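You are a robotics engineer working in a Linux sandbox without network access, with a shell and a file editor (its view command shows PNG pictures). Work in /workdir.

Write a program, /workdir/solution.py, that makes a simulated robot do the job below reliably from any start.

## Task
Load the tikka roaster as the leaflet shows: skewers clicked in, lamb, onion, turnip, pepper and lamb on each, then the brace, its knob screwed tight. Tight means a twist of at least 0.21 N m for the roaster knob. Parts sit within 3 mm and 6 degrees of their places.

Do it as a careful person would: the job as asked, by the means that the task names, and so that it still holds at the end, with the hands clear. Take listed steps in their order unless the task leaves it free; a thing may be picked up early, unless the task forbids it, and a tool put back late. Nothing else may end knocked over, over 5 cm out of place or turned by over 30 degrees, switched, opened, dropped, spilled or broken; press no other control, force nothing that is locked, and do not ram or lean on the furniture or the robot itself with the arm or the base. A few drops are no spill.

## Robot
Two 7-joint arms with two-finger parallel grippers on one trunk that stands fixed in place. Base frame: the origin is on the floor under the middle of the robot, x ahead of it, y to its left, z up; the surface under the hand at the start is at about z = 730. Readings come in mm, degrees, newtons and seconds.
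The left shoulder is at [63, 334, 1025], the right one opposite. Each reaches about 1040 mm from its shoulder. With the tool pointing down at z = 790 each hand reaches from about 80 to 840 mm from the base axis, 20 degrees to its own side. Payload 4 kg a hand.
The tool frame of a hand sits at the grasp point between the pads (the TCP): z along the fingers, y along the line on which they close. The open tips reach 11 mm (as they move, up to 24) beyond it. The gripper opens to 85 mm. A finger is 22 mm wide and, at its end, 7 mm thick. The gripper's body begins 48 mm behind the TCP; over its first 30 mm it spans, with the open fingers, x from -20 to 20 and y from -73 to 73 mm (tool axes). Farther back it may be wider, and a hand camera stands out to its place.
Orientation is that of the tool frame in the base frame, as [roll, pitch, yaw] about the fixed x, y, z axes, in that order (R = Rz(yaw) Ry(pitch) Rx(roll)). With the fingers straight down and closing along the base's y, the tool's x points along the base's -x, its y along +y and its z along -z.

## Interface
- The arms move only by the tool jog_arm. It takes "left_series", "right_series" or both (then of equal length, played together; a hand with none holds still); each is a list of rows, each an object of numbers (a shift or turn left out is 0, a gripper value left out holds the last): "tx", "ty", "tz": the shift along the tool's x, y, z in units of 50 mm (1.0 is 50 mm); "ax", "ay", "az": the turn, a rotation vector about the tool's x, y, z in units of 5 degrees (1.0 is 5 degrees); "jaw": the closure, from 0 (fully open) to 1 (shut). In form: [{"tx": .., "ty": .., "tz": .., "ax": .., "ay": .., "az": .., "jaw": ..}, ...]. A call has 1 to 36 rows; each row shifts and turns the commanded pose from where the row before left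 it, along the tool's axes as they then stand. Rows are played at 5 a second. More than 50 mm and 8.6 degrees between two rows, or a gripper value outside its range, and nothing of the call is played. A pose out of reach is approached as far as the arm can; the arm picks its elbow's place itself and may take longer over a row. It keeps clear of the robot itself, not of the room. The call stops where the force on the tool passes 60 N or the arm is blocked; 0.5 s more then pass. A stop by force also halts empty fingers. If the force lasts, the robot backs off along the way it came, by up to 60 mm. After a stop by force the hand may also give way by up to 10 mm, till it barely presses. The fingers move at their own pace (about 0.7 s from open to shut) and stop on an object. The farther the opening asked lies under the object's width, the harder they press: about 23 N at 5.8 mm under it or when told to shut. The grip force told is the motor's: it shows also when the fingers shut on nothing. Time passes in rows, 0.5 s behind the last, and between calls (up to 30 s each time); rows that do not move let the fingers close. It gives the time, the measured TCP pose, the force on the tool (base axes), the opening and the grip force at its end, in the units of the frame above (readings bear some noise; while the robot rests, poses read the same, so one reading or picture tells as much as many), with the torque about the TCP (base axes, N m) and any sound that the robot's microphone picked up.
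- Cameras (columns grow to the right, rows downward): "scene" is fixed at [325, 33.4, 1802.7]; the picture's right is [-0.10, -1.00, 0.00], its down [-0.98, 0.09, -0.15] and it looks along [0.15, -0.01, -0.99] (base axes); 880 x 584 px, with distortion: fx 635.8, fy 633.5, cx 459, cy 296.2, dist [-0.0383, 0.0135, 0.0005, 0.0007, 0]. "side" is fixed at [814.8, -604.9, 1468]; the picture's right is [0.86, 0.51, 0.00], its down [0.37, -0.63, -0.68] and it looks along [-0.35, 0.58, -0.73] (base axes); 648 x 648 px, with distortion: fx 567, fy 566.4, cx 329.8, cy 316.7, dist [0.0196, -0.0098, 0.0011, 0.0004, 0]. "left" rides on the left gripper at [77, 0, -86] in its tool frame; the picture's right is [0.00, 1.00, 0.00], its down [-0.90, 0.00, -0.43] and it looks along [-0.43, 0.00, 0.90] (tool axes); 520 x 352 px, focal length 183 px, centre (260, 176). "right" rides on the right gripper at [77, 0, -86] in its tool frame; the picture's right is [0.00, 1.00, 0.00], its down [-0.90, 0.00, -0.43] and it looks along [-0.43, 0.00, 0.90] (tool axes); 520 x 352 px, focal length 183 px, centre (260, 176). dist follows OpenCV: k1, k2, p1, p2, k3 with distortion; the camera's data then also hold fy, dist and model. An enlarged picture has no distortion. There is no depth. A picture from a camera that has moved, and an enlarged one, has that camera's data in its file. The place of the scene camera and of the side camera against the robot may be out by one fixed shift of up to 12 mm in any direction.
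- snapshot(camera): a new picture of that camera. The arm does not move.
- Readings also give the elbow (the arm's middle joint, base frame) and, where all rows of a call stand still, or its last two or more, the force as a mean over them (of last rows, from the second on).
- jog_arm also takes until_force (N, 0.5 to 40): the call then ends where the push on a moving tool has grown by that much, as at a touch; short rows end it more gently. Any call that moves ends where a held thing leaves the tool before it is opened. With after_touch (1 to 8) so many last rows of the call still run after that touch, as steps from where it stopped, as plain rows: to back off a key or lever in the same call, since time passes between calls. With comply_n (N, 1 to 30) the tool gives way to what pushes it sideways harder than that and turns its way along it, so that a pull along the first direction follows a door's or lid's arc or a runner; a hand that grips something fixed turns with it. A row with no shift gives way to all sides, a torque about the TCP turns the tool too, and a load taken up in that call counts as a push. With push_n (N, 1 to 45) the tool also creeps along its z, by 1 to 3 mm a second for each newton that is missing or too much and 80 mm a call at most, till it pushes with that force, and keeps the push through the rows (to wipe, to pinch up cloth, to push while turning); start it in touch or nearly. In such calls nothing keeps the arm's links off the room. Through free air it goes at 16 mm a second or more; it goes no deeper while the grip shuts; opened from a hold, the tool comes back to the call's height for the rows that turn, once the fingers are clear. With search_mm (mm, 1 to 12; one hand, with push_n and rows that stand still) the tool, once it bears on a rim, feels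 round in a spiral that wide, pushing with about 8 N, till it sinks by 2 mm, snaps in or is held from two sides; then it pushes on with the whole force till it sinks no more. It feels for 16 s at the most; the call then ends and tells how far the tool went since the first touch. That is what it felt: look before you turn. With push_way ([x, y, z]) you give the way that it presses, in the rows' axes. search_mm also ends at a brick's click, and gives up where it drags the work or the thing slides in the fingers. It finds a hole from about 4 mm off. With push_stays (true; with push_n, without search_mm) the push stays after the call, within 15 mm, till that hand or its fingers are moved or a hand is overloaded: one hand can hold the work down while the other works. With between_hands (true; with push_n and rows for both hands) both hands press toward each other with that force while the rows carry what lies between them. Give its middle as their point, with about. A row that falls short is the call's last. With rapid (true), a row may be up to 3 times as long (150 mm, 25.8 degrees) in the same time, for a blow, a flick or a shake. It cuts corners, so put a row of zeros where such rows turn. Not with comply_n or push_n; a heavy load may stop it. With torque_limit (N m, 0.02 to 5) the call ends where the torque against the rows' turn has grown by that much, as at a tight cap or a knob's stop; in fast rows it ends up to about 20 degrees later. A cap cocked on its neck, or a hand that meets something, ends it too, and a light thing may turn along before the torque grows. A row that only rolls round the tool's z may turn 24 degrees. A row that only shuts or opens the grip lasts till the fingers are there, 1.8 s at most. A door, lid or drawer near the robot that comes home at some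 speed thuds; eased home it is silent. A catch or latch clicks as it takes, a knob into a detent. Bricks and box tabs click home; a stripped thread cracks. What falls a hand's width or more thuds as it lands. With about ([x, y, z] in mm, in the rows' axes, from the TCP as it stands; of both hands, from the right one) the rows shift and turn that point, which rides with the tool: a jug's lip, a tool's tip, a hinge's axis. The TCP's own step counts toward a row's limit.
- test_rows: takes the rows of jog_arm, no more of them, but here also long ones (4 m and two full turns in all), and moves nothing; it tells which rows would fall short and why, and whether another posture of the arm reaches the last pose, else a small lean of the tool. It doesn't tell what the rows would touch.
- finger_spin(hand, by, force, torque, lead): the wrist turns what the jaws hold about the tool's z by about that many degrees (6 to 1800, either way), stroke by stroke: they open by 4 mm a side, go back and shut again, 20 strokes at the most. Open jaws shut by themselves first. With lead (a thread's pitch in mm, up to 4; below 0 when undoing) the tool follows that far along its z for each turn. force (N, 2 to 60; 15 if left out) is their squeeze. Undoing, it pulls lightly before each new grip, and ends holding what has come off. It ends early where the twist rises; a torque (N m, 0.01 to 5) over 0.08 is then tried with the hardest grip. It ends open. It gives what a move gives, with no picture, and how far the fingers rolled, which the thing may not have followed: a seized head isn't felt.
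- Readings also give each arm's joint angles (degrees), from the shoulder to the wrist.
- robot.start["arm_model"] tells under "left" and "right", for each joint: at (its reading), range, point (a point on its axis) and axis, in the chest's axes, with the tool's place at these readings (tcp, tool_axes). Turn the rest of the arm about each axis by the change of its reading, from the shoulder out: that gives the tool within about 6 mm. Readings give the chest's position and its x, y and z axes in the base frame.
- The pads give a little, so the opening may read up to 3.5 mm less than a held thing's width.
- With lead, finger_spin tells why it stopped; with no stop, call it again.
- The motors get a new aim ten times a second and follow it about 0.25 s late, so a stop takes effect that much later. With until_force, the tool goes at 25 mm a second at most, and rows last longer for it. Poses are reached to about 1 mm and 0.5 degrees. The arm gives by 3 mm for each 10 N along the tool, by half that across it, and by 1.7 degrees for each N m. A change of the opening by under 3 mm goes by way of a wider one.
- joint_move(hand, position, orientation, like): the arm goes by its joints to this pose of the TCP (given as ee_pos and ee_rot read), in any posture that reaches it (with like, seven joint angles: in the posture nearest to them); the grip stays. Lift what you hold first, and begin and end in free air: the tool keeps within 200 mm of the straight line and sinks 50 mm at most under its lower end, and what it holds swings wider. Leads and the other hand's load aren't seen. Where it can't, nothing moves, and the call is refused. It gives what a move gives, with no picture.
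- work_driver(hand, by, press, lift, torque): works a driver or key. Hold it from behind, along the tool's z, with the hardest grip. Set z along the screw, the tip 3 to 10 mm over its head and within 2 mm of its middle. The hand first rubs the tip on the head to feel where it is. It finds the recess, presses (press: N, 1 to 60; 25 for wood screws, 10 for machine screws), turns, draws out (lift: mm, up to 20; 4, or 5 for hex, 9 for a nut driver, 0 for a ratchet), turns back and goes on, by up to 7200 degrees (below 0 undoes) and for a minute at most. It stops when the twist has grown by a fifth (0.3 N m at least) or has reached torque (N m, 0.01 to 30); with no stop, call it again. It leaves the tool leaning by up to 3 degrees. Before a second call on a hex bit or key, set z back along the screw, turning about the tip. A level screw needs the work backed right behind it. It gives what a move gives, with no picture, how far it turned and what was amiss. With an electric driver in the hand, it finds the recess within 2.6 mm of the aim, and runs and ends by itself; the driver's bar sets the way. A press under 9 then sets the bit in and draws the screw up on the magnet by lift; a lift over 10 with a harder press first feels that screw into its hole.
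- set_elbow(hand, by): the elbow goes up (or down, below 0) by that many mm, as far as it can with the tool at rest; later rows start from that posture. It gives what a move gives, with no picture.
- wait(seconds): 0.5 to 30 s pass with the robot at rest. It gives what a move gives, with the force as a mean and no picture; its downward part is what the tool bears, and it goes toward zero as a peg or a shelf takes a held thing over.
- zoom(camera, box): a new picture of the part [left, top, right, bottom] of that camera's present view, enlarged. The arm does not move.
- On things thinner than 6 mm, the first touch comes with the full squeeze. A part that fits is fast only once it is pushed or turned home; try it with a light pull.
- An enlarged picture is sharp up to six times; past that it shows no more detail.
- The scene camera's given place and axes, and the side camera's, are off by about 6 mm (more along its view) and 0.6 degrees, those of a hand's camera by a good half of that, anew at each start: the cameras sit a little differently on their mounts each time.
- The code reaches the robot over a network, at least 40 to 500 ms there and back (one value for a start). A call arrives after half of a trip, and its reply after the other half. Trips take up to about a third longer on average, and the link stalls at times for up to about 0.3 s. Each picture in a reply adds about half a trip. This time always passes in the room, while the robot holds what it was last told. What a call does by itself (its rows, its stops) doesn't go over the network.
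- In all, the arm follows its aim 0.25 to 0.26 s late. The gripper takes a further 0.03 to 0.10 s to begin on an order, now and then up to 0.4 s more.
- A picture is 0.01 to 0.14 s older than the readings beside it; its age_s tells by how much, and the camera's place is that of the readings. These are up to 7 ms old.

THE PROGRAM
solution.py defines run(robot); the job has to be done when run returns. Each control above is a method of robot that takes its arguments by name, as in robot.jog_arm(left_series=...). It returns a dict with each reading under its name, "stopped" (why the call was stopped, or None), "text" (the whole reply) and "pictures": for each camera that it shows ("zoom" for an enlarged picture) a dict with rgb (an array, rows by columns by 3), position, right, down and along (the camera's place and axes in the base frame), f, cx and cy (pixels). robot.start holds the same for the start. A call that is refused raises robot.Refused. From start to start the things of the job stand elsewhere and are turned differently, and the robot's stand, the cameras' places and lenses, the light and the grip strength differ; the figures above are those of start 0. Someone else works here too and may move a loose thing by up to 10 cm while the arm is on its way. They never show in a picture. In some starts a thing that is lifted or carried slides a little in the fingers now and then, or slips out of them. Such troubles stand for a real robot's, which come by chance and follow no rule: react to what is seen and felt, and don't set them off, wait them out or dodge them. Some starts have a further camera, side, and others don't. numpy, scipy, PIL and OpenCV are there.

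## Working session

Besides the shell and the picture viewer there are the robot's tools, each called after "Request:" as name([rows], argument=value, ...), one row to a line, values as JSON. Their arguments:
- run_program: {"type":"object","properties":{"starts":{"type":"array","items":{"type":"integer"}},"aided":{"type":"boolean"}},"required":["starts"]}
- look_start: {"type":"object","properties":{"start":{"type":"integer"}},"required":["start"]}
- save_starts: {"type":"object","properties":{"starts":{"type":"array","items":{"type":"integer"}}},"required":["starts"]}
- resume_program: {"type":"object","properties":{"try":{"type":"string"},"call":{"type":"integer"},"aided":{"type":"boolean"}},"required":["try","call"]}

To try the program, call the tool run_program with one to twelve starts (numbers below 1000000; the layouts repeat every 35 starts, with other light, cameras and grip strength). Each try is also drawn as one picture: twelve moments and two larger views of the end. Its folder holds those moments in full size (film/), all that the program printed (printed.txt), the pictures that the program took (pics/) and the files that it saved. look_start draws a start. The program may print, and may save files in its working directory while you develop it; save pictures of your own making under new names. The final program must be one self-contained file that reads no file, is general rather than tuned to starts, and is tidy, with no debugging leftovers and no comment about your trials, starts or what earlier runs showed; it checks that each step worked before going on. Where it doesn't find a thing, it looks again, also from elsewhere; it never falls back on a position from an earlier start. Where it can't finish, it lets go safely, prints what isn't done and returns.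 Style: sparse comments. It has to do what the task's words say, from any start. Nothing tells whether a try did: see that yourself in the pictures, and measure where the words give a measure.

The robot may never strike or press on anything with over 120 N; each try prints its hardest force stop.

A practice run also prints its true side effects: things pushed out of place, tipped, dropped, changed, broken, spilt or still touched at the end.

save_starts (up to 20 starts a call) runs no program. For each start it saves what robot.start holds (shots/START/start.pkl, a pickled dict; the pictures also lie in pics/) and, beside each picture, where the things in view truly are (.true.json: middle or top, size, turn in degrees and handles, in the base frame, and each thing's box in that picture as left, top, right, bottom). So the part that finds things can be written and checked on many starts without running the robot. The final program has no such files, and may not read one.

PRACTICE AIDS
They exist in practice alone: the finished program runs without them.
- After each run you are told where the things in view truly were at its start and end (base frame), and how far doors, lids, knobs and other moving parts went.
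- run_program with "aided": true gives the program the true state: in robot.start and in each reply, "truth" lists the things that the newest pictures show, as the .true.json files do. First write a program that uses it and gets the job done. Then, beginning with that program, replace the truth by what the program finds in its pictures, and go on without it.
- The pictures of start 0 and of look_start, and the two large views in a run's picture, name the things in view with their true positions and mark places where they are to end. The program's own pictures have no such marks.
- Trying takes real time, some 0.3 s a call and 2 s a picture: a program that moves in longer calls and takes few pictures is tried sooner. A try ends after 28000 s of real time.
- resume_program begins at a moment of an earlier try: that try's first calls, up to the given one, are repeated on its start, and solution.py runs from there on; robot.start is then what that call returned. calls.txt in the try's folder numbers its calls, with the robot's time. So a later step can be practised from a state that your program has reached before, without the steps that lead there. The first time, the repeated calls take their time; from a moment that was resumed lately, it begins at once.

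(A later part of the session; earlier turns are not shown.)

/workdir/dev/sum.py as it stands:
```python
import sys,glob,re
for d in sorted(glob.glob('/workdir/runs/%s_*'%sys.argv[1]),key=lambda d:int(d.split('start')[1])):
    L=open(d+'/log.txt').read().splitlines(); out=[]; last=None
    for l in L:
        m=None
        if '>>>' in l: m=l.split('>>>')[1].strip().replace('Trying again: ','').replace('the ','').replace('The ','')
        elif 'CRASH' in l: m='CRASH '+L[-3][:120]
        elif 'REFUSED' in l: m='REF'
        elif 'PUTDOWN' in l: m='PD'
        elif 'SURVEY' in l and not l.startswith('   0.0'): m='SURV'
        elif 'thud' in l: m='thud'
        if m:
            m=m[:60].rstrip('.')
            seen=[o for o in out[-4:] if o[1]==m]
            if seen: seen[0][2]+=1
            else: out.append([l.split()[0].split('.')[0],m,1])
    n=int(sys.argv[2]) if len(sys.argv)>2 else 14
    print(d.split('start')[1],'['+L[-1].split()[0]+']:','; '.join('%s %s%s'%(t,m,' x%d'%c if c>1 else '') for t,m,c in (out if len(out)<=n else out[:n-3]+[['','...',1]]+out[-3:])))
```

Request:
run_program(starts=[9,15,17,20,23,27,28,30,32,33,14,22], aided=true)

```text
start 9: the program ran to its end; ended at 1354 s after 663 calls; force stops 0; side effects: none; picture: runs/021_start9/film.png
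truly, at the start (base frame, mm): roaster base middle [565.0, 86.0, 815.0], turned 3.0 degrees; pierced lamb piece middle [721.0, 30.0, 743.0], turned -178.0 degrees; pierced lamb piece middle [538.0, 248.0, 752.0], turned -129.0 degrees; pierced lamb piece middle [711.0, 432.0, 743.0], turned 81.0 degrees; pierced onion piece middle [602.0, -289.0, 738.0], turned -102.0 degrees; pierced onion piece middle [867.0, -275.0, 738.0], turned 107.0 degrees; pierced onion piece middle [393.0, -90.0, 738.0], turned -108.0 degrees; pierced turnip piece middle [687.0, -270.0, 745.0], turned -108.0 degrees; pierced turnip piece middle [725.0, 135.0, 740.0], turned -130.0 degrees; pierced turnip piece middle [328.0, 70.0, 740.0], turned 129.0 degrees; pierced pepper piece middle [497.0, -223.0, 746.0], turned 176.0 degrees; pierced pepper piece middle [384.0, -302.0, 737.0], turned 61.0 degrees; pierced pepper piece middle [393.0, 44.0, 737.0], turned 33.0 degrees; pierced lamb piece middle [386.0, 287.0, 743.0], turned 37.0 degrees; pierced lamb piece middle [474.0, 205.0, 747.0], turned -12.0 degrees; pierced lamb piece middle [376.0, 178.0, 743.0], turned -29.0 degrees
truly, at the end (base frame, mm): roaster base middle [565.0, 86.0, 815.0], turned 3.0 degrees; pierced lamb piece middle [515.0, 112.0, 855.0], turned -159.0 degrees; pierced lamb piece middle [569.0, 31.0, 855.0], turned -146.0 degrees; pierced lamb piece middle [515.0, 111.0, 777.0], turned 41.0 degrees; pierced onion piece middle [568.0, 30.0, 798.0], turned -87.0 degrees; pierced onion piece middle [515.0, 111.0, 798.0], turned 108.0 degrees; pierced onion piece middle [612.0, 117.0, 798.0], turned -66.0 degrees; pierced turnip piece middle [569.0, 30.0, 816.0], turned -69.0 degrees; pierced turnip piece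 middle [611.0, 117.0, 816.0], turned -110.0 degrees; pierced turnip piece middle [517.0, 112.0, 816.0], turned 52.0 degrees; pierced pepper piece middle [612.0, 118.0, 834.0], turned 138.0 degrees; pierced pepper piece middle [569.0, 30.0, 834.0], turned 13.0 degrees; pierced pepper piece middle [516.0, 112.0, 834.0], turned 15.0 degrees; pierced lamb piece middle [613.0, 117.0, 855.0], turned -56.0 degrees; pierced lamb piece middle [569.0, 30.0, 777.0], turned -144.0 degrees; pierced lamb piece middle [612.0, 116.0, 777.0], turned -52.0 degrees

start 15: the program ran to its end; ended at 1275 s after 695 calls; force stops 0; side effects: none; picture: runs/021_start15/film.png
truly, at the start (base frame, mm): roaster base middle [570.0, 80.0, 815.0], turned -90.0 degrees; pierced lamb piece middle [384.0, -16.0, 743.0], turned -130.0 degrees; pierced lamb piece middle [610.0, 351.0, 752.0], turned 101.0 degrees; pierced lamb piece middle [411.0, 177.0, 743.0], turned 1.0 degrees; pierced onion piece middle [711.0, -275.0, 738.0], turned 69.0 degrees; pierced onion piece middle [533.0, -84.0, 747.0], turned -68.0 degrees; pierced onion piece middle [639.0, 216.0, 747.0], turned -144.0 degrees; pierced turnip piece middle [574.0, -252.0, 749.0], turned -119.0 degrees; pierced turnip piece middle [776.0, -266.0, 740.0], turned 0.0 degrees; pierced turnip piece middle [437.0, -79.0, 745.0], turned 98.0 degrees; pierced pepper piece middle [278.0, -31.0, 737.0], turned -33.0 degrees; pierced pepper piece middle [361.0, -287.0, 737.0], turned 114.0 degrees; pierced pepper piece middle [392.0, 65.0, 737.0], turned 108.0 degrees; pierced lamb piece middle [592.0, 450.0, 743.0], turned -142.0 degrees; pierced lamb piece middle [723.0, 13.0, 743.0], turned -78.0 degrees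; pierced lamb piece middle [413.0, 380.0, 743.0], turned 31.0 degrees
truly, at the end (base frame, mm): roaster base middle [570.0, 80.0, 815.0], turned -90.0 degrees; pierced lamb piece middle [598.0, 130.0, 855.0], turned -88.0 degrees; pierced lamb piece middle [599.0, 32.0, 855.0], turned 17.0 degrees; pierced lamb piece middle [597.0, 128.0, 777.0], turned -29.0 degrees; pierced onion piece middle [515.0, 80.0, 798.0], turned 120.0 degrees; pierced onion piece middle [599.0, 32.0, 798.0], turned -44.0 degrees; pierced onion piece middle [599.0, 128.0, 798.0], turned -164.0 degrees; pierced turnip piece middle [514.0, 81.0, 816.0], turned -118.0 degrees; pierced turnip piece middle [599.0, 129.0, 816.0], turned 61.0 degrees; pierced turnip piece middle [597.0, 32.0, 816.0], turned 16.0 degrees; pierced pepper piece middle [514.0, 79.0, 834.0], turned -106.0 degrees; pierced pepper piece middle [599.0, 130.0, 834.0], turned 73.0 degrees; pierced pepper piece middle [599.0, 32.0, 834.0], turned 72.0 degrees; pierced lamb piece middle [514.0, 81.0, 777.0], turned 109.0 degrees; pierced lamb piece middle [514.0, 81.0, 855.0], turned -76.0 degrees; pierced lamb piece middle [598.0, 32.0, 777.0], turned -46.0 degrees

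start 17: the program ran to its end; ended at 1312 s after 677 calls; force stops 0; side effects: none; picture: runs/021_start17/film.png
truly, at the start (base frame, mm): roaster base middle [573.0, 73.0, 815.0], turned -90.0 degrees; pierced lamb piece middle [368.0, 395.0, 743.0], turned -51.0 degrees; pierced lamb piece middle [323.0, 191.0, 743.0], turned -159.0 degrees; pierced lamb piece middle [512.0, 460.0, 743.0], turned -149.0 degrees; pierced onion piece middle [725.0, 4.0, 738.0], turned -170.0 degrees; pierced onion piece middle [486.0, -179.0, 747.0], turned -62.0 degrees; pierced onion piece middle [399.0, -28.0, 738.0], turned 137.0 degrees; pierced turnip piece middle [660.0, -157.0, 749.0], turned 47.0 degrees; pierced turnip piece middle [826.0, -294.0, 740.0], turned -34.0 degrees; pierced turnip piece middle [573.0, -289.0, 740.0], turned 71.0 degrees; pierced pepper piece middle [479.0, -301.0, 737.0], turned -123.0 degrees; pierced pepper piece middle [315.0, -140.0, 737.0], turned 21.0 degrees; pierced pepper piece middle [373.0, 57.0, 737.0], turned 109.0 degrees; pierced lamb piece middle [629.0, 435.0, 743.0], turned 155.0 degrees; pierced lamb piece middle [415.0, 141.0, 743.0], turned 102.0 degrees; pierced lamb piece middle [562.0, 259.0, 752.0], turned -93.0 degrees
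truly, at the end (base frame, mm): roaster base middle [573.0, 73.0, 815.0], turned -90.0 degrees; pierced lamb piece middle [600.0, 120.0, 777.0], turned -136.0 degrees; pierced lamb piece middle [600.0, 120.0, 855.0], turned 171.0 degrees; pierced lamb piece middle [601.0, 25.0, 777.0], turned 121.0 degrees; pierced onion piece middle [601.0, 121.0, 798.0], turned -151.0 degrees; pierced onion piece middle [517.0, 72.0, 798.0], turned 15.0 degrees; pierced onion piece middle [602.0, 24.0, 798.0], turned -135.0 degrees; pierced turnip piece middle [517.0, 73.0, 816.0], turned 64.0 degrees; pierced turnip piece middle [600.0, 24.0, 816.0], turned 14.0 degrees; pierced turnip piece middle [601.0, 121.0, 816.0], turned 74.0 degrees; pierced pepper piece middle [602.0, 25.0, 834.0], turned -106.0 degrees; pierced pepper piece middle [516.0, 72.0, 834.0], turned -105.0 degrees; pierced pepper piece middle [601.0, 122.0, 834.0], turned 74.0 degrees; pierced lamb piece middle [516.0, 73.0, 777.0], turned 105.0 degrees; pierced lamb piece middle [601.0, 24.0, 855.0], turned 79.0 degrees; pierced lamb piece middle [516.0, 73.0, 855.0], turned -105.0 degrees

start 20: the program ran to its end; ended at 1447 s after 735 calls; force stops 0; side effects: none; picture: runs/021_start20/film.png
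truly, at the start (base frame, mm): roaster base middle [590.0, 83.0, 815.0], turned -91.0 degrees; pierced lamb piece middle [634.0, 354.0, 743.0], turned -161.0 degrees; pierced lamb piece middle [577.0, 455.0, 743.0], turned -177.0 degrees; pierced lamb piece middle [600.0, 254.0, 752.0], turned 142.0 degrees; pierced onion piece middle [830.0, -254.0, 738.0], turned -119.0 degrees; pierced onion piece middle [491.0, -271.0, 747.0], turned -20.0 degrees; pierced onion piece middle [449.0, -123.0, 745.0], turned 85.0 degrees; pierced turnip piece middle [620.0, -280.0, 749.0], turned 163.0 degrees; pierced turnip piece middle [560.0, -202.0, 749.0], turned 160.0 degrees; pierced turnip piece middle [721.0, -267.0, 740.0], turned 8.0 degrees; pierced pepper piece middle [314.0, 48.0, 737.0], turned -138.0 degrees; pierced pepper piece middle [375.0, -121.0, 737.0], turned -151.0 degrees; pierced pepper piece middle [406.0, -3.0, 737.0], turned -103.0 degrees; pierced lamb piece middle [399.0, 67.0, 743.0], turned 42.0 degrees; pierced lamb piece middle [347.0, 207.0, 743.0], turned 144.0 degrees; pierced lamb piece middle [566.0, 360.0, 752.0], turned 64.0 degrees
truly, at the end (base frame, mm): roaster base middle [590.0, 83.0, 815.0], turned -91.0 degrees; pierced lamb piece middle [620.0, 132.0, 855.0], turned 98.0 degrees; pierced lamb piece middle [534.0, 84.0, 777.0], turned 105.0 degrees; pierced lamb piece middle [534.0, 83.0, 855.0], turned -166.0 degrees; pierced onion piece middle [534.0, 84.0, 798.0], turned -106.0 degrees; pierced onion piece middle [618.0, 130.0, 798.0], turned -16.0 degrees; pierced onion piece middle [617.0, 34.0, 798.0], turned 15.0 degrees; pierced turnip piece middle [620.0, 131.0, 816.0], turned 161.0 degrees; pierced turnip piece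 middle [534.0, 83.0, 816.0], turned 161.0 degrees; pierced turnip piece middle [618.0, 35.0, 816.0], turned 60.0 degrees; pierced pepper piece middle [534.0, 84.0, 834.0], turned 163.0 degrees; pierced pepper piece middle [620.0, 131.0, 834.0], turned 161.0 degrees; pierced pepper piece middle [617.0, 33.0, 834.0], turned -167.0 degrees; pierced lamb piece middle [618.0, 130.0, 777.0], turned 47.0 degrees; pierced lamb piece middle [617.0, 33.0, 855.0], turned -180.0 degrees; pierced lamb piece middle [617.0, 34.0, 777.0], turned 44.0 degrees

start 23: the program ran to its end; ended at 1704 s after 1135 calls; force stops 0; side effects: none; picture: runs/021_start23/film.png
truly, at the start (base frame, mm): roaster base middle [570.0, 75.0, 815.0], turned -93.0 degrees; pierced lamb piece middle [396.0, 334.0, 743.0], turned -89.0 degrees; pierced lamb piece middle [550.0, 361.0, 752.0], turned -178.0 degrees; pierced lamb piece middle [872.0, 295.0, 743.0], turned -43.0 degrees; pierced onion piece middle [769.0, -260.0, 738.0], turned 73.0 degrees; pierced onion piece middle [658.0, -213.0, 747.0], turned 65.0 degrees; pierced onion piece middle [402.0, 39.0, 738.0], turned 5.0 degrees; pierced turnip piece middle [415.0, 155.0, 740.0], turned 150.0 degrees; pierced turnip piece middle [537.0, -112.0, 749.0], turned 36.0 degrees; pierced turnip piece middle [729.0, 55.0, 740.0], turned -137.0 degrees; pierced pepper piece middle [523.0, -299.0, 737.0], turned -41.0 degrees; pierced pepper piece middle [284.0, -178.0, 737.0], turned -38.0 degrees; pierced pepper piece middle [401.0, -50.0, 737.0], turned 94.0 degrees; pierced lamb piece middle [708.0, -9.0, 743.0], turned 171.0 degrees; pierced lamb piece middle [640.0, 383.0, 747.0], turned -176.0 degrees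; pierced lamb piece middle [386.0, 99.0, 743.0], turned -76.0 degrees
truly, at the end (base frame, mm): roaster base middle [570.0, 75.0, 815.0], turned -93.0 degrees; pierced lamb piece middle [597.0, 25.0, 777.0], turned -136.0 degrees; pierced lamb piece middle [596.0, 25.0, 855.0], turned 118.0 degrees; pierced lamb piece middle [514.0, 78.0, 777.0], turned -89.0 degrees; pierced onion piece middle [514.0, 78.0, 798.0], turned 103.0 degrees; pierced onion piece middle [596.0, 26.0, 798.0], turned 133.0 degrees; pierced onion piece middle [601.0, 121.0, 798.0], turned -14.0 degrees; pierced turnip piece middle [601.0, 122.0, 816.0], turned 132.0 degrees; pierced turnip piece middle [514.0, 79.0, 816.0], turned -13.0 degrees; pierced turnip piece middle [596.0, 25.0, 816.0], turned -123.0 degrees; pierced pepper piece middle [600.0, 122.0, 834.0], turned -22.0 degrees; pierced pepper piece middle [597.0, 25.0, 834.0], turned -77.0 degrees; pierced pepper piece middle [513.0, 77.0, 834.0], turned -19.0 degrees; pierced lamb piece middle [601.0, 122.0, 855.0], turned 162.0 degrees; pierced lamb piece middle [600.0, 122.0, 777.0], turned 102.0 degrees; pierced lamb piece middle [515.0, 77.0, 855.0], turned -106.0 degrees

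start 27: the program ran to its end; ended at 1159 s after 649 calls; force stops 0; side effects: none; picture: runs/021_start27/film.png
truly, at the start (base frame, mm): roaster base middle [570.0, 80.0, 815.0], turned -90.0 degrees; pierced lamb piece middle [358.0, 279.0, 743.0], turned -174.0 degrees; pierced lamb piece middle [639.0, 341.0, 743.0], turned -4.0 degrees; pierced lamb piece middle [512.0, 438.0, 743.0], turned 178.0 degrees; pierced onion piece middle [637.0, -164.0, 747.0], turned -151.0 degrees; pierced onion piece middle [730.0, 36.0, 738.0], turned 62.0 degrees; pierced onion piece middle [472.0, -301.0, 738.0], turned -23.0 degrees; pierced turnip piece middle [724.0, -234.0, 740.0], turned 141.0 degrees; pierced turnip piece middle [416.0, -271.0, 740.0], turned 89.0 degrees; pierced turnip piece middle [862.0, -241.0, 740.0], turned 17.0 degrees; pierced pepper piece middle [497.0, -223.0, 746.0], turned 176.0 degrees; pierced pepper piece middle [390.0, 21.0, 737.0], turned -36.0 degrees; pierced pepper piece middle [373.0, 202.0, 737.0], turned 77.0 degrees; pierced lamb piece middle [388.0, 395.0, 743.0], turned 151.0 degrees; pierced lamb piece middle [470.0, 267.0, 752.0], turned 15.0 degrees; pierced lamb piece middle [644.0, 225.0, 747.0], turned 35.0 degrees
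truly, at the end (base frame, mm): roaster base middle [570.0, 80.0, 815.0], turned -90.0 degrees; pierced lamb piece middle [514.0, 81.0, 855.0], turned 138.0 degrees; pierced lamb piece middle [597.0, 128.0, 855.0], turned -77.0 degrees; pierced lamb piece middle [597.0, 128.0, 777.0], turned 138.0 degrees; pierced onion piece middle [513.0, 81.0, 798.0], turned -105.0 degrees; pierced onion piece middle [599.0, 129.0, 798.0], turned 76.0 degrees; pierced onion piece middle [598.0, 31.0, 798.0], turned -74.0 degrees; pierced turnip piece middle [514.0, 81.0, 816.0], turned 163.0 degrees; pierced turnip piece middle [597.0, 129.0, 816.0], turned 78.0 degrees; pierced turnip piece middle [597.0, 32.0, 816.0], turned 61.0 degrees; pierced pepper piece middle [598.0, 33.0, 834.0], turned 179.0 degrees; pierced pepper piece middle [597.0, 129.0, 834.0], turned -50.0 degrees; pierced pepper piece middle [515.0, 81.0, 834.0], turned 57.0 degrees; pierced lamb piece middle [514.0, 80.0, 777.0], turned 11.0 degrees; pierced lamb piece middle [599.0, 31.0, 855.0], turned 16.0 degrees; pierced lamb piece middle [599.0, 31.0, 777.0], turned -149.0 degrees

start 28: the program ran to its end; ended at 1702 s after 1021 calls; force stops 0; side effects: tikka knob is still touched; picture: runs/021_start28/film.png
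truly, at the start (base frame, mm): roaster base middle [569.0, 87.0, 815.0], turned -87.0 degrees; pierced lamb piece middle [577.0, 439.0, 743.0], turned -83.0 degrees; pierced lamb piece middle [393.0, 264.0, 743.0], turned 177.0 degrees; pierced lamb piece middle [588.0, 328.0, 752.0], turned 74.0 degrees; pierced onion piece middle [476.0, -269.0, 747.0], turned -1.0 degrees; pierced onion piece middle [406.0, -253.0, 744.0], turned -44.0 degrees; pierced onion piece middle [611.0, -129.0, 747.0], turned -11.0 degrees; pierced turnip piece middle [691.0, -278.0, 740.0], turned 31.0 degrees; pierced turnip piece middle [730.0, -49.0, 740.0], turned -101.0 degrees; pierced turnip piece middle [405.0, 101.0, 740.0], turned -110.0 degrees; pierced pepper piece middle [364.0, -11.0, 737.0], turned 57.0 degrees; pierced pepper piece middle [463.0, -174.0, 746.0], turned -97.0 degrees; pierced pepper piece middle [473.0, -107.0, 746.0], turned -20.0 degrees; pierced lamb piece middle [328.0, 331.0, 743.0], turned -69.0 degrees; pierced lamb piece middle [535.0, 233.0, 752.0], turned 68.0 degrees; pierced lamb piece middle [326.0, 252.0, 743.0], turned -46.0 degrees
truly, at the end (base frame, mm): roaster base middle [569.0, 87.0, 815.0], turned -87.0 degrees; pierced lamb piece middle [595.0, 137.0, 777.0], turned 111.0 degrees; pierced lamb piece middle [596.0, 137.0, 855.0], turned -175.0 degrees; pierced lamb piece middle [600.0, 40.0, 855.0], turned 15.0 degrees; pierced onion piece middle [515.0, 85.0, 798.0], turned -12.0 degrees; pierced onion piece middle [600.0, 40.0, 798.0], turned -86.0 degrees; pierced onion piece middle [595.0, 137.0, 798.0], turned -11.0 degrees; pierced turnip piece middle [514.0, 83.0, 816.0], turned 104.0 degrees; pierced turnip piece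 middle [600.0, 42.0, 816.0], turned -86.0 degrees; pierced turnip piece middle [595.0, 137.0, 816.0], turned -128.0 degrees; pierced pepper piece middle [514.0, 84.0, 834.0], turned -31.0 degrees; pierced pepper piece middle [595.0, 137.0, 834.0], turned -102.0 degrees; pierced pepper piece middle [600.0, 41.0, 834.0], turned -16.0 degrees; pierced lamb piece middle [600.0, 42.0, 777.0], turned -130.0 degrees; pierced lamb piece middle [513.0, 84.0, 855.0], turned 115.0 degrees; pierced lamb piece middle [515.0, 84.0, 777.0], turned -145.0 degrees

start 30: the program ran to its end; ended at 1170 s after 640 calls; force stops 0; side effects: none; picture: runs/021_start30/film.png
truly, at the start (base frame, mm): roaster base middle [570.0, 80.0, 815.0], turned -90.0 degrees; pierced lamb piece middle [488.0, 391.0, 752.0], turned -64.0 degrees; pierced lamb piece middle [551.0, 457.0, 743.0], turned -62.0 degrees; pierced lamb piece middle [395.0, 136.0, 743.0], turned 15.0 degrees; pierced onion piece middle [681.0, -290.0, 738.0], turned -44.0 degrees; pierced onion piece middle [565.0, -155.0, 747.0], turned 177.0 degrees; pierced onion piece middle [370.0, -43.0, 738.0], turned 178.0 degrees; pierced turnip piece middle [667.0, -154.0, 749.0], turned 36.0 degrees; pierced turnip piece middle [717.0, 19.0, 740.0], turned 26.0 degrees; pierced turnip piece middle [679.0, -56.0, 746.0], turned 133.0 degrees; pierced pepper piece middle [309.0, -230.0, 737.0], turned -117.0 degrees; pierced pepper piece middle [497.0, -155.0, 746.0], turned -88.0 degrees; pierced pepper piece middle [292.0, -93.0, 737.0], turned -142.0 degrees; pierced lamb piece middle [304.0, 136.0, 743.0], turned 92.0 degrees; pierced lamb piece middle [630.0, 367.0, 752.0], turned -78.0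 degrees; pierced lamb piece middle [286.0, 235.0, 743.0], turned 99.0 degrees
truly, at the end (base frame, mm): roaster base middle [570.0, 80.0, 815.0], turned -90.0 degrees; pierced lamb piece middle [597.0, 31.0, 777.0], turned -136.0 degrees; pierced lamb piece middle [514.0, 79.0, 777.0], turned -164.0 degrees; pierced lamb piece middle [599.0, 32.0, 855.0], turned 92.0 degrees; pierced onion piece middle [598.0, 130.0, 798.0], turned -9.0 degrees; pierced onion piece middle [598.0, 32.0, 798.0], turned -180.0 degrees; pierced onion piece middle [513.0, 80.0, 798.0], turned 165.0 degrees; pierced turnip piece middle [599.0, 128.0, 816.0], turned 13.0 degrees; pierced turnip piece middle [599.0, 32.0, 816.0], turned 48.0 degrees; pierced turnip piece middle [513.0, 81.0, 816.0], turned -165.0 degrees; pierced pepper piece middle [599.0, 128.0, 834.0], turned -107.0 degrees; pierced pepper piece middle [597.0, 32.0, 834.0], turned -74.0 degrees; pierced pepper piece middle [515.0, 79.0, 834.0], turned -75.0 degrees; pierced lamb piece middle [513.0, 81.0, 855.0], turned -163.0 degrees; pierced lamb piece middle [598.0, 130.0, 777.0], turned -139.0 degrees; pierced lamb piece middle [598.0, 129.0, 855.0], turned 169.0 degrees

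start 32: the program ran to its end; ended at 1209 s after 675 calls; force stops 0; side effects: none; picture: runs/021_start32/film.png
truly, at the start (base frame, mm): roaster base middle [414.0, 81.0, 815.0], turned 175.0 degrees; pierced lamb piece middle [713.0, 416.0, 743.0], turned -93.0 degrees; pierced lamb piece middle [636.0, 134.0, 743.0], turned 142.0 degrees; pierced lamb piece middle [383.0, 336.0, 743.0], turned -174.0 degrees; pierced onion piece middle [488.0, -243.0, 747.0], turned -107.0 degrees; pierced onion piece middle [725.0, 10.0, 738.0], turned -173.0 degrees; pierced onion piece middle [418.0, -64.0, 738.0], turned 163.0 degrees; pierced turnip piece middle [500.0, -304.0, 740.0], turned 55.0 degrees; pierced turnip piece middle [554.0, 96.0, 740.0], turned -158.0 degrees; pierced turnip piece middle [614.0, 68.0, 740.0], turned 129.0 degrees; pierced pepper piece middle [377.0, -147.0, 737.0], turned -117.0 degrees; pierced pepper piece middle [497.0, -155.0, 746.0], turned -88.0 degrees; pierced pepper piece middle [729.0, -66.0, 737.0], turned 3.0 degrees; pierced lamb piece middle [580.0, 248.0, 752.0], turned -100.0 degrees; pierced lamb piece middle [506.0, 287.0, 752.0], turned 79.0 degrees; pierced lamb piece middle [325.0, 387.0, 743.0], turned -82.0 degrees
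truly, at the end (base frame, mm): roaster base middle [414.0, 81.0, 815.0], turned 174.0 degrees; pierced lamb piece middle [364.0, 59.0, 777.0], turned -139.0 degrees; pierced lamb piece middle [460.0, 49.0, 855.0], turned 145.0 degrees; pierced lamb piece middle [364.0, 58.0, 855.0], turned 140.0 degrees; pierced onion piece middle [459.0, 48.0, 798.0], turned -79.0 degrees; pierced onion piece middle [419.0, 138.0, 798.0], turned 145.0 degrees; pierced onion piece middle [362.0, 57.0, 798.0], turned 100.0 degrees; pierced turnip piece middle [458.0, 49.0, 816.0], turned 100.0 degrees; pierced turnip piece middle [419.0, 137.0, 816.0], turned -148.0 degrees; pierced turnip piece middle [363.0, 58.0, 816.0], turned 174.0 degrees; pierced pepper piece middle [419.0, 137.0, 834.0], turned -38.0 degrees; pierced pepper piece middle [459.0, 49.0, 834.0], turned -156.0 degrees; pierced pepper piece middle [363.0, 58.0, 834.0], turned 38.0 degrees; pierced lamb piece middle [420.0, 138.0, 855.0], turned -130.0 degrees; pierced lamb piece middle [419.0, 137.0, 777.0], turned 62.0 degrees; pierced lamb piece middle [459.0, 50.0, 777.0], turned 170.0 degrees

start 33: the program ran to its end; ended at 1554 s after 1001 calls; force stops 0; side effects: none; picture: runs/021_start33/film.png
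truly, at the start (base frame, mm): roaster base middle [570.0, 80.0, 815.0], turned -90.0 degrees; pierced lamb piece middle [668.0, 427.0, 743.0], turned -99.0 degrees; pierced lamb piece middle [364.0, 48.0, 743.0], turned 14.0 degrees; pierced lamb piece middle [519.0, 459.0, 743.0], turned -103.0 degrees; pierced onion piece middle [300.0, -84.0, 738.0], turned -77.0 degrees; pierced onion piece middle [397.0, -62.0, 738.0], turned 9.0 degrees; pierced onion piece middle [592.0, -54.0, 747.0], turned 146.0 degrees; pierced turnip piece middle [531.0, -190.0, 749.0], turned 22.0 degrees; pierced turnip piece middle [412.0, 105.0, 740.0], turned 23.0 degrees; pierced turnip piece middle [550.0, -292.0, 740.0], turned 133.0 degrees; pierced pepper piece middle [397.0, -234.0, 737.0], turned 87.0 degrees; pierced pepper piece middle [846.0, -254.0, 737.0], turned 168.0 degrees; pierced pepper piece middle [497.0, -87.0, 746.0], turned -11.0 degrees; pierced lamb piece middle [427.0, 414.0, 743.0], turned -73.0 degrees; pierced lamb piece middle [414.0, 172.0, 743.0], turned 164.0 degrees; pierced lamb piece middle [390.0, 331.0, 743.0], turned -132.0 degrees
truly, at the end (base frame, mm): roaster base middle [570.0, 80.0, 815.0], turned -90.0 degrees; pierced lamb piece middle [598.0, 129.0, 777.0], turned 107.0 degrees; pierced lamb piece middle [514.0, 81.0, 855.0], turned 16.0 degrees; pierced lamb piece middle [514.0, 79.0, 777.0], turned -163.0 degrees; pierced onion piece middle [599.0, 128.0, 798.0], turned -14.0 degrees; pierced onion piece middle [515.0, 80.0, 798.0], turned 105.0 degrees; pierced onion piece middle [599.0, 31.0, 798.0], turned 164.0 degrees; pierced turnip piece middle [515.0, 81.0, 816.0], turned -18.0 degrees; pierced turnip piece middle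 [598.0, 32.0, 816.0], turned -16.0 degrees; pierced turnip piece middle [598.0, 129.0, 816.0], turned 163.0 degrees; pierced pepper piece middle [597.0, 129.0, 834.0], turned -17.0 degrees; pierced pepper piece middle [598.0, 32.0, 834.0], turned 180.0 degrees; pierced pepper piece middle [515.0, 81.0, 834.0], turned -18.0 degrees; pierced lamb piece middle [598.0, 128.0, 855.0], turned -149.0 degrees; pierced lamb piece middle [597.0, 32.0, 855.0], turned 152.0 degrees; pierced lamb piece middle [599.0, 32.0, 777.0], turned 134.0 degrees

start 14: the program ran to its end; ended at 1213 s after 682 calls; force stops 0; side effects: none; picture: runs/021_start14/film.png
truly, at the start (base frame, mm): roaster base middle [587.0, 87.0, 815.0], turned -90.0 degrees; pierced lamb piece middle [363.0, 104.0, 743.0], turned 151.0 degrees; pierced lamb piece middle [494.0, 270.0, 752.0], turned 11.0 degrees; pierced lamb piece middle [608.0, 425.0, 747.0], turned 114.0 degrees; pierced onion piece middle [368.0, -17.0, 738.0], turned -24.0 degrees; pierced onion piece middle [408.0, -202.0, 738.0], turned 149.0 degrees; pierced onion piece middle [428.0, 59.0, 738.0], turned -155.0 degrees; pierced turnip piece middle [375.0, -116.0, 740.0], turned -18.0 degrees; pierced turnip piece middle [423.0, 126.0, 740.0], turned -41.0 degrees; pierced turnip piece middle [636.0, -271.0, 745.0], turned 11.0 degrees; pierced pepper piece middle [497.0, -223.0, 746.0], turned 176.0 degrees; pierced pepper piece middle [706.0, -51.0, 737.0], turned 21.0 degrees; pierced pepper piece middle [497.0, -87.0, 746.0], turned -11.0 degrees; pierced lamb piece middle [699.0, 216.0, 743.0], turned 94.0 degrees; pierced lamb piece middle [373.0, 288.0, 743.0], turned -20.0 degrees; pierced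 lamb piece middle [633.0, 367.0, 743.0], turned 177.0 degrees
truly, at the end (base frame, mm): roaster base middle [587.0, 87.0, 815.0], turned -90.0 degrees; pierced lamb piece middle [532.0, 87.0, 855.0], turned 136.0 degrees; pierced lamb piece middle [614.0, 37.0, 777.0], turned -43.0 degrees; pierced lamb piece middle [533.0, 87.0, 777.0], turned 29.0 degrees; pierced onion piece middle [531.0, 88.0, 798.0], turned 15.0 degrees; pierced onion piece middle [615.0, 135.0, 798.0], turned 165.0 degrees; pierced onion piece middle [614.0, 39.0, 798.0], turned -149.0 degrees; pierced turnip piece middle [616.0, 38.0, 816.0], turned -11.0 degrees; pierced turnip piece middle [532.0, 87.0, 816.0], turned -60.0 degrees; pierced turnip piece middle [615.0, 136.0, 816.0], turned 119.0 degrees; pierced pepper piece middle [532.0, 86.0, 834.0], turned -93.0 degrees; pierced pepper piece middle [615.0, 38.0, 834.0], turned 13.0 degrees; pierced pepper piece middle [615.0, 135.0, 834.0], turned 9.0 degrees; pierced lamb piece middle [614.0, 135.0, 777.0], turned 124.0 degrees; pierced lamb piece middle [616.0, 135.0, 855.0], turned -145.0 degrees; pierced lamb piece middle [616.0, 39.0, 855.0], turned 116.0 degrees

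start 22: the program ran to its end; ended at 1309 s after 694 calls; force stops 0; side effects: none; picture: runs/021_start22/film.png
truly, at the start (base frame, mm): roaster base middle [570.0, 80.0, 815.0], turned -90.0 degrees; pierced lamb piece middle [401.0, 285.0, 743.0], turned -111.0 degrees; pierced lamb piece middle [371.0, 78.0, 743.0], turned -46.0 degrees; pierced lamb piece middle [812.0, 249.0, 743.0], turned -89.0 degrees; pierced onion piece middle [686.0, -281.0, 738.0], turned 134.0 degrees; pierced onion piece middle [535.0, -237.0, 747.0], turned -93.0 degrees; pierced onion piece middle [463.0, -46.0, 745.0], turned 165.0 degrees; pierced turnip piece middle [559.0, -296.0, 740.0], turned -77.0 degrees; pierced turnip piece middle [461.0, -302.0, 740.0], turned 2.0 degrees; pierced turnip piece middle [276.0, -200.0, 740.0], turned -131.0 degrees; pierced pepper piece middle [738.0, 47.0, 737.0], turned 24.0 degrees; pierced pepper piece middle [382.0, -123.0, 737.0], turned -36.0 degrees; pierced pepper piece middle [356.0, 13.0, 737.0], turned -20.0 degrees; pierced lamb piece middle [621.0, 196.0, 748.0], turned -45.0 degrees; pierced lamb piece middle [441.0, 429.0, 743.0], turned -94.0 degrees; pierced lamb piece middle [645.0, 325.0, 747.0], turned 63.0 degrees
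truly, at the end (base frame, mm): roaster base middle [570.0, 80.0, 815.0], turned -90.0 degrees; pierced lamb piece middle [598.0, 128.0, 855.0], turned -168.0 degrees; pierced lamb piece middle [515.0, 80.0, 855.0], turned 14.0 degrees; pierced lamb piece middle [598.0, 31.0, 855.0], turned -146.0 degrees; pierced onion piece middle [514.0, 81.0, 798.0], turned -165.0 degrees; pierced onion piece middle [599.0, 32.0, 798.0], turned 45.0 degrees; pierced onion piece middle [598.0, 129.0, 798.0], turned 137.0 degrees; pierced turnip piece middle [514.0, 80.0, 816.0], turned -103.0 degrees; pierced turnip piece middle [599.0, 130.0, 816.0], turned -18.0 degrees; pierced turnip piece middle [598.0, 32.0, 816.0], turned 165.0 degrees; pierced pepper piece middle [598.0, 32.0, 834.0], turned 59.0 degrees; pierced pepper piece middle [514.0, 79.0, 834.0], turned -119.0 degrees; pierced pepper piece middle [598.0, 129.0, 834.0], turned -42.0 degrees; pierced lamb piece middle [513.0, 81.0, 777.0], turned 48.0 degrees; pierced lamb piece middle [598.0, 128.0, 777.0], turned 107.0 degrees; pierced lamb piece middle [598.0, 31.0, 777.0], turned 26.0 degrees
```

```bash
cd /workdir && python dev/sum.py 021 12 | cut -c1-220
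```

```text
9 [1354.4]: 1354 roaster is loaded and its knob is tight
14 [1213.0]: 346 thud; 920 brace didn't go in; looking again; 964 PD; 1213 roaster is loaded and its knob is tight
15 [1275.4]: 1003 PD; 1052 knob didn't go in; looking again x2; 1275 roaster is loaded and its knob is tight
17 [1312.1]: 1056 PD; 1312 roaster is loaded and its knob is tight
20 [1447.1]: 409 thud; 975 lamb didn't go in; looking again x3; 1156 PD; 1216 knob didn't go in; looking again x2; 1447 roaster is loaded and its knob is tight
22 [1309.1]: 1052 PD; 1309 roaster is loaded and its knob is tight
23 [1703.7]: 1051 knob left fingers x2; 1098 PD; 1102 thud; 1125 SURV x15; 1241 knob isn't where it was seen x2; 1401 a finger met something beside knob; 1703 CRASH TimeoutError
27 [1159.0]: 1159 roaster is loaded and its knob is tight
28 [1701.5]: 190 skewer didn't go in; looking again; 1151 knob left fingers x2; 1205 PD; 1210 thud; 1233 SURV x10; 1331 knob isn't where it was seen x3; 1701 CRASH TimeoutError
30 [1169.6]: 1169 roaster is loaded and its knob is tight
32 [1208.5]: 960 PD; 1208 roaster is loaded and its knob is tight
33 [1554.1]: 887 brace left fingers; 906 there is no safe grip on brace x9; 906 SURV x16; 1537 Stopped: no brace was found; 1554 Not done: brace, knob
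```

```bash
cd /workdir && awk '$1>985 && $1<1135' runs/021_start23/log.txt | grep -vE "swing|roaster q|route" | cut -c1-170 | head -60; echo ------; awk '$1>1110 && $1<1240' runs/021_start28/log.txt | grep -vE "swing|roaster q|route" | cut -c1-170 | head -50
```

```text
 985.6  593   locate brace True [754.8 294.  752.9] d [ 0.8 -0.   0.5] lean 0 [0.8, 0.94]  pic 169
 985.6  593   picking brace cost 1.94 l [723.8 292.9 772.4] h2 t0 open 26 held [31.   0.  19.5] skew 0  0.1s
 991.9  597   locate brace True [754.9 294.  752.3] d [ 0.1  0.1 -0.6] lean 0 [0.81, 0.83]  pic 170
 991.9  597   picking brace cost 1.58 l [723.9 293.  771.9] h2 t0 open 26 held [31.  -0.  19.6] skew 0  0.1s
 999.5  601    jog_arm | stopped in row 7 (left hand): touch [722.9 293.  771.8] F [-0.2  0.4  0.9]
1000.6  602   at grip off [-0.6 -0.   0.9]
1002.1  603   grasp brace w 11.9 F 21.7 force [0.2 0.4 0. ]
1007.9  606   at grip off [-17.1  -0.2  -7.9]
1009.2  607   grasp brace w 11.9 F 21.7 force [0.3 0.6 0. ]
1015.4  611   follow brace SLID d [ 0.3 -0.3 -0.1] turn [ 0.3 -0.9 -0.1] [0.79]  pic 171
1017.7  614   follow brace SLID d [ 0.4 -0.3 -0.3] turn [ 0.2 -0.3 -0.2] [0.78]  pic 173
1024.7  617    jog_arm | stopped in row 23 (left hand): touch [540.3  77.  898.1] F [-1.3  0.   0.2]
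1024.7  617   enter brace True l [539.4  76.6 897.6] h-3 t-0 want 0 got 0.5 side [-0.1 -0.2] [0.9 0.4] F [-1.3  0.   0.2] sq 22
1030.1  622   confirm brace True [0.51, 0.86] pic 175
1030.1  622 CHOOSE Knob [828. 412. 740.] doubt 0.00 lean 0 left 1
1030.1  622   picking knob cost 5.30 l [820.5 407.7 758.6] h30 t25 open 49 held [ 0.   0.  20.5] skew 0 RELAY 0.4s
1035.7  628   locate knob True [831.5 410.9 739.8] d [ 3.5 -1.1 -0.2] lean 0 [0.72]  pic 178
1035.7  628   picking knob cost 5.04 l [823.9 406.6 758.6] h30 t25 open 49 held [-0.   0.  20.7] skew 0 RELAY 0.6s
1040.2  631   locate knob True [831.5 410.9 739.8] d [-0.  -0.1 -0. ] lean 0 [0.78]  pic 179
1040.2  631   picking knob cost 5.11 l [823.9 406.5 758.6] h30 t25 open 49 held [ 0.   0.  20.8] skew 0 RELAY 1.1s
1047.8  635   at grip off [0.4 0.  0. ]
1049.2  636   grasp knob w 31.1 F 21.3 force [-1.1 -0.3 -0.2]
1051.7  637    jog_arm | stopped in row 9 (left hand): the held thing left the tool [775.4 376.8 934.4] F [ 1.  -0.9  4.9]
1051.7  637 >>> Trying again: the knob left the fingers.
1054.5  639 LOOK knob [831.5 410.9 739.8]
1076.7  652   found Knob[766 452 740]0.0 pic 180 11s
1076.7  652 CHOOSE Knob [766. 452. 740.] doubt 0.00 lean 0 left 1
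1076.7  652   picking knob cost 6.39 l [758.5 439.1 757.8] h60 t40 open 49 held [ 0.   0.  23.2] skew 0 RELAY 0.1s
1083.2  658   locate knob True [771.6 455.7 739.1] d [ 5.6  3.7 -0.9] lean 0 [0.58]  pic 186
1083.2  658   picking knob cost 7.20 l [763.8 442.2 757.8] h60 t40 open 49 held [-0.  -0.  24.3] skew 0 RELAY 0.1s
1087.9  661   locate knob True [771.7 455.6 738.6] d [ 0.1 -0.2 -0.6] lean 0 [0.64]  pic 187
1087.9  661   picking knob cost 8.14 l [763.7 441.6 757.8] h60 t40 open 49 held [ 0.   0.  25.1] skew 0 RELAY 0.1s
1093.8  664   at grip off [0.1 0.8 0.4]
1095.3  665   grasp knob w 31.8 F 21.5 force [-0.3 -0.2  0.1]
1098.0  666 PUTDOWN knob
1098.0  667   follow knob  d [0. 0. 0.] turn [0. 0. 0.] [0.61]  pic 188
1102.9  668    joint_move heard: thud | stopped (left hand): the held thing left the tool [ 579.3  237.3 1086.5] F [-1.1 -1.5  0.3]
1102.9  668 >>> Trying again: the knob left the fingers.
1104.4  669 LOOK knob [770.3 454.6 959.4]
1125.6  682   found pic 189 12s
1125.6  682 SURVEY
------
1110.3  627   follow brace SLID d [ 0.6 -0.1  1.3] turn [0.1 1.9 0.3] [0.88]  pic 173
1113.0  630   follow brace SLID d [ 0.6 -0.1  1.4] turn [-0.   1.8  0.4] [0.87]  pic 175
1122.9  635    jog_arm | stopped in row 22 (left hand): touch [534.7  86.  894.5] F [ 0.1 -0.1 -0.1]
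1122.9  635   enter brace True l [534.2  85.5 893.3] h3 t14 want 0 got 1.2 side [ 0.  -0.7] [0.5 0.5] F [ 0.1 -0.1 -0.1] sq 24
1129.3  640   confirm brace True [0.52, 0.89] pic 177
1129.3  640 CHOOSE Knob [746. 406. 740.] doubt 0.00 lean 0 left 1
1129.3  640   picking knob cost 5.27 l [739.9 399.9 758.6] h45 t25 open 49 held [ 0.   0.  20.5] skew 0 RELAY 0.4s
1135.1  645   locate knob True [749.2 408.4 739.4] d [ 3.2  2.4 -0.6] lean 0 [0.75]  pic 180
1135.1  645   picking knob cost 5.04 l [742.9 402.  758.6] h45 t25 open 49 held [ 0.  -0.  21.2] skew 0 RELAY 0.7s
1140.2  648   locate knob True [749.3 408.4 739.1] d [ 0.1 -0.  -0.3] lean 0 [0.82]  pic 181
1140.2  648   picking knob cost 5.12 l [742.9 401.9 758.6] h45 t25 open 49 held [ 0.   0.  21.5] skew -0 RELAY 0.5s
1147.4  651   at grip off [-1.1  0.3 -1. ]
1149.0  652   grasp knob w 31.3 F 23.5 force [0.9 0.3 0.5]
1151.9  653    jog_arm | stopped in row 11 (left hand): the held thing left the tool [695.5 355.2 950.5] F [ 0.1 -0.8  5. ]
1151.9  653 >>> Trying again: the knob left the fingers.
1155.0  655 LOOK knob [749.3 408.4 739.1]
1179.8  668   found Knob[748 408 740]0.2 pic 182 11s
1179.8  668 CHOOSE Knob [748. 408. 740.] doubt 0.25 lean 0 left 1
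1179.8  668   picking knob cost 6.62 l [739.3 408.  758.6] h0 t25 open 49 held [-0.   0.  20.5] skew 0 RELAY 0.5s
1189.1  674   locate knob True [749.6 410.1 740.4] d [1.6 2.1 0.4] lean 0 [0.8]  pic 188
1189.1  674   picking knob cost 6.42 l [741.1 410.1 758.6] h-0 t25 open 49 held [ 0.   0.  20.1] skew 0 RELAY 0.5s
1193.9  677   locate knob True [749.9 409.9 740.2] d [ 0.3 -0.1 -0.2] lean 0 [0.85]  pic 189
1193.9  677   picking knob cost 6.49 l [741.3 409.9 758.6] h-0 t25 open 49 held [-0.   0.  20.3] skew 0 RELAY 0.4s
1201.7  681   at grip off [-1.1 -0.2  1.2]
1203.1  682   grasp knob w 31.9 F 23.7 force [-0.1 -0.6 -0.7]
1205.9  683 PUTDOWN knob
1205.9  684   follow knob  d [0. 0. 0.] turn [0. 0. 0.] [0.59]  pic 190
1210.8  685    joint_move heard: thud | None [404.5 -59.7 949.7] F [ 0.1 -0.2 -0.8]
1210.8  685 >>> Trying again: the knob left the fingers.
1213.7  687 LOOK knob [750.6 411.  959.3]
1233.1  700   found pic 191 12s
1233.1  700 SURVEY
```

```bash
cd /workdir && for s in 9 14 15 17 20 22 23 27 28 30 32; do echo "== $s"; grep -E "picking knob|grasp knob|enter knob|follow knob|PUTDOWN knob" runs/021_start$s/log.txt | awk '/picking/{p=$0; next} /grasp/{print p} {print}' | cut -c1-150 | head -14; done | head -120
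```

```text
== 9
1126.6  639   picking knob cost 0.71 l [688.4 238.9 756.1] h-30 t-0 open 49 held [-0.   0.  16.4] skew 0  0.8s
1135.5  643   grasp knob w 31.1 F 21.3 force [-1.3 -0.3  0.1]
1141.8  647   follow knob  d [0. 0. 0.] turn [0. 0. 0.] [0.53]  pic 180
1144.4  650   follow knob  d [0. 0. 0.] turn [0. 0. 0.] [0.59]  pic 182
1152.3  655   enter knob True l [565.8  85.6 921.3] h-73 t-0 want 0 got -0.9 side [ 0.7 -0. ] [-0.4  0.1] F [3.1 1.  0.3] sq 21
== 14
 953.8  632   picking knob cost 5.30 l [722.8 150.3 758.6] h-75 t25 open 49 held [ 0.   0.  21.1] skew 0 RELAY 1.4s
 962.0  636   grasp knob w 32.2 F 23.2 force [ 0.4 -0.1 -0.3]
 964.8  637 PUTDOWN knob
 964.8  638   follow knob  d [0. 0. 0.] turn [0. 0. 0.] [0.7]  pic 182
 992.5  659   picking knob cost 0.52 l [425.1 -37.2 756.2] h-165 t-0 open 49 held [ 0.   0.  16.6] skew 0  1.1s
 999.4  663   grasp knob w 31.5 F 23.7 force [ 1.2 -0.7 -0.2]
1004.2  666   follow knob  d [0. 0. 0.] turn [0. 0. 0.] [0.95]  pic 187
1005.9  669   follow knob  d [0. 0. 0.] turn [0. 0. 0.] [0.81]  pic 189
1012.3  674   enter knob True l [587.2  87.3 920.9] h-120 t-0 want 0 got -1.2 side [0.2 0.2] [ 0.2 -0.3] F [-1.3  0.9  0.5] sq 23
== 15
 992.4  626   picking knob cost 5.33 l [827.1 276.6 758.6] h-30 t25 open 49 held [ 0.   0.  20.7] skew 0 RELAY 1.1s
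1000.7  630   grasp knob w 32.0 F 19.8 force [ 0.2 -0.5 -0.2]
1003.4  631 PUTDOWN knob
1003.4  632   follow knob  d [0. 0. 0.] turn [0. 0. 0.] [0.56]  pic 180
1031.3  651   picking knob cost 0.60 l [375.3 -91.3 756.3] h-120 t0 open 49 held [-0.  -0.  15.6] skew 0  0.7s
1039.1  655   grasp knob w 32.3 F 20.0 force [-0.9  0.4  0. ]
1044.1  658   follow knob  d [0. 0. 0.] turn [0. 0. 0.] [0.82]  pic 185
1046.1  661   follow knob  d [0. 0. 0.] turn [0. 0. 0.] [0.68]  pic 187
1052.5  666   enter knob False l [570.2  79.1 920.8] h-90 t-0 want 0 got 4.2 side [-1.5 -0.5] [ 0.1 -0.5] F [ 0.1 -0.2 -0.5] sq 20
1064.4  676   enter knob False l [570.5  79.4 920.8] h-75 t-0 want 0 got 4.9 side [-0.9  0.4] [ 0.6 -0.8] F [-0.8  0.3  0.3] sq 20
1068.4  680   follow knob  d [0. 0. 0.] turn [0. 0. 0.] [0.95]  pic 191
1070.5  683   follow knob  d [0. 0. 0.] turn [0. 0. 0.] [0.95]  pic 193
1076.3  687   enter knob True l [570.4  79.2 920.8] h-75 t-0 want 0 got -0.7 side [ 0.3 -0.2] [ 0.2 -0.1] F [ 1.7 -1.1 -0.7] sq 20
== 17
1043.5  627   picking knob cost 5.06 l [716.3 163.  758.6] h-60 t25 open 49 held [ 0.   0.  19.8] skew 0 RELAY 1.6s
1053.2  632   grasp knob w 31.9 F 33.3 force [0. 0. 0.]
1056.2  633 PUTDOWN knob
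1056.2  634   follow knob  d [0. 0. 0.] turn [0. 0. 0.] [0.67]  pic 180
1086.3  654   picking knob cost 0.57 l [426.7 -90.2 756.2] h-165 t0 open 49 held [ 0.   0.  15.6] skew 0  0.7s
1095.2  658   grasp knob w 30.5 F 34.2 force [ 0.2  1.  -1.2]
1100.6  661   follow knob  d [0. 0. 0.] turn [0. 0. 0.] [0.93]  pic 185
1102.9  664   follow knob  d [0. 0. 0.] turn [0. 0. 0.] [0.87]  pic 187
1110.3  669   enter knob True l [571.8  71.6 919.5] h-136 t-0 want 0 got -0.6 side [ 0.4 -0.2] [-0.  -0.3] F [ 0.  -1.   0.2] sq 34
== 20
1142.7  660   picking knob cost 5.35 l [729.5 127.9 758.6] h-75 t25 open 49 held [ 0.   0.  20.7] skew 0 RELAY 2.0s
1153.6  665   grasp knob w 31.6 F 44.2 force [ 0.4 -0.4 -0.2]
1156.4  666 PUTDOWN knob
1156.4  667   follow knob  d [0. 0. 0.] turn [0. 0. 0.] [0.7]  pic 188
1189.5  688   picking knob cost 0.54 l [340.1 -16.8 756.1] h-150 t0 open 49 held [-0.   0.  16.6] skew 0  0.6s
1199.3  693   grasp knob w 31.8 F 43.8 force [-0.5 -0.1  0.2]
1205.7  697   follow knob  d [0. 0. 0.] turn [0. 0. 0.] [0.94]  pic 193
1208.3  700   follow knob  d [0. 0. 0.] turn [0. 0. 0.] [0.76]  pic 195
1216.0  705   enter knob False l [589.8  81.8 920.6] h-91 t-0 want 0 got 3.3 side [-0.  -0.9] [-0.2 -0.1] F [ 0.7 -0.8 -0.3] sq 44
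1229.7  715   enter knob False l [590.4  81.9 920.6] h-91 t-0 want 0 got 4.9 side [ 0.1 -0.6] [0.7 0.3] F [-0.3 -0.1  0.4] sq 44
1234.1  719   follow knob  d [0. 0. 0.] turn [0. 0. 0.] [0.94]  pic 199
1236.9  722   follow knob  d [0. 0. 0.] turn [0. 0. 0.] [0.82]  pic 201
1244.8  727   enter knob True l [589.6  81.7 920.6] h-91 t-0 want 0 got -1.3 side [ 1.1 -0.6] [ 0.4 -0.5] F [ 2.2  0.7 -0.7] sq 43
== 22
1042.1  642   picking knob cost 5.13 l [790.9 401.7 758.6] h30 t25 open 49 held [-0.   0.  21.3] skew 0 RELAY 0.6s
1050.0  646   grasp knob w 31.3 F 27.5 force [ 0.8 -0.3  0.1]
1052.7  647 PUTDOWN knob
1052.7  648   follow knob  d [0. 0. 0.] turn [0. 0. 0.] [0.56]  pic 180
1086.6  670   picking knob cost 0.54 l [390.7 -48.  756.2] h-120 t0 open 49 held [ 0. -0. 16.] skew 0  1.2s
1095.8  675   grasp knob w 30.5 F 28.2 force [-0.2  0.2  0.5]
1100.8  678   follow knob  d [0. 0. 0.] turn [0. 0. 0.] [0.93]  pic 185
1102.8  681   follow knob  d [0. 0. 0.] turn [0. 0. 0.] [0.93]  pic 187
1109.5  686   enter knob True l [569.8  79.9 920.6] h-75 t-0 want 0 got -0.6 side [-0.1  0.4] [ 0.3 -0. ] F [0.1 0.1 0. ] sq 28
== 23
1040.2  631   picking knob cost 5.11 l [823.9 406.5 758.6] h30 t25 open 49 held [ 0.   0.  20.8] skew 0 RELAY 1.1s
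1049.2  636   grasp knob w 31.1 F 21.3 force [-1.1 -0.3 -0.2]
1087.9  661   picking knob cost 8.14 l [763.7 441.6 757.8] h60 t40 open 49 held [ 0.   0.  25.1] skew 0 RELAY 0.1s
1095.3  665   grasp knob w 31.8 F 21.5 force [-0.3 -0.2  0.1]
1098.0  666 PUTDOWN knob
1098.0  667   follow knob  d [0. 0. 0.] turn [0. 0. 0.] [0.61]  pic 188
== 27
 946.4  625   picking knob cost 1.77 l [715.9 181.4 756.1] h45 t-0 open 49 held [ 0.  0. 17.] skew 0  1.1s
 955.0  630   grasp knob w 31.5 F 23.0 force [ 0.6  0.2 -1.2]
 960.9  634   follow knob  d [0. 0. 0.] turn [0. 0. 0.] [0.81]  pic 180
 962.5  637   follow knob  d [0. 0. 0.] turn [0. 0. 0.] [0.88]  pic 182
 967.8  641   enter knob True l [570.   80.1 921.8] h60 t-0 want 0 got -1.7 side [-0.3 -0.1] [-0.3  0.2] F [-1.3  1.1 -1. ] sq 23
== 28
1140.2  648   picking knob cost 5.12 l [742.9 401.9 758.6] h45 t25 open 49 held [ 0.   0.  21.5] skew -0 RELAY 0.5s
1149.0  652   grasp knob w 31.3 F 23.5 force [0.9 0.3 0.5]
1193.9  677   picking knob cost 6.49 l [741.3 409.9 758.6] h-0 t25 open 49 held [-0.   0.  20.3] skew 0 RELAY 0.4s
1203.1  682   grasp knob w 31.9 F 23.7 force [-0.1 -0.6 -0.7]
1205.9  683 PUTDOWN knob
1205.9  684   follow knob  d [0. 0. 0.] turn [0. 0. 0.] [0.59]  pic 190
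== 30
 957.6  618   picking knob cost 0.61 l [677.8 226.9 756.1] h0 t-0 open 49 held [-0.   0.  17.1] skew 0  0.9s
 965.3  622   grasp knob w 31.8 F 33.9 force [ 0.4 -0.3  1.1]
 970.9  626   follow knob  d [0. 0. 0.] turn [0. 0. 0.] [0.83]  pic 180
 972.9  629   follow knob  d [0. 0. 0.] turn [0. 0. 0.] [0.94]  pic 182
 977.9  632   enter knob True l [569.2  80.3 921.5] h-0 t-0 want 0 got -1.2 side [-0.1  0.5] [-0.3 -0. ] F [1.  0.2 0.9] sq 34
== 32
 950.9  626   picking knob cost 5.15 l [822.4 286.4 758.6] h-30 t25 open 49 held [ 0.  -0.  20.4] skew -0 RELAY 1.4s
 958.3  630   grasp knob w 31.9 F 38.1 force [ 0.4  0.5 -0.8]
 960.9  631 PUTDOWN knob
 960.9  632   follow knob  d [0. 0. 0.] turn [0. 0. 0.] [0.57]  pic 180
 989.2  653   picking knob cost 0.81 l [ 334.8 -104.4  756.2] h-165 t-0 open 49 held [-0.   0.  16.3] skew 0  0.7s
 996.6  657   grasp knob w 31.7 F 37.6 force [0.2 0.  0. ]
1001.8  661   follow knob  d [0. 0. 0.] turn [0. 0. 0.] [0.8]  pic 185
1003.4  664   follow knob  d [0. 0. 0.] turn [0. 0. 0.] [0.76]  pic 187
1008.2  667   enter knob True l [414.5  81.4 920.7] h-141 t0 want 0 got -0.7 side [ 0.1 -0.6] [-0.7  0. ] F [ 0.2 -1.2 -1.3] sq 38
```

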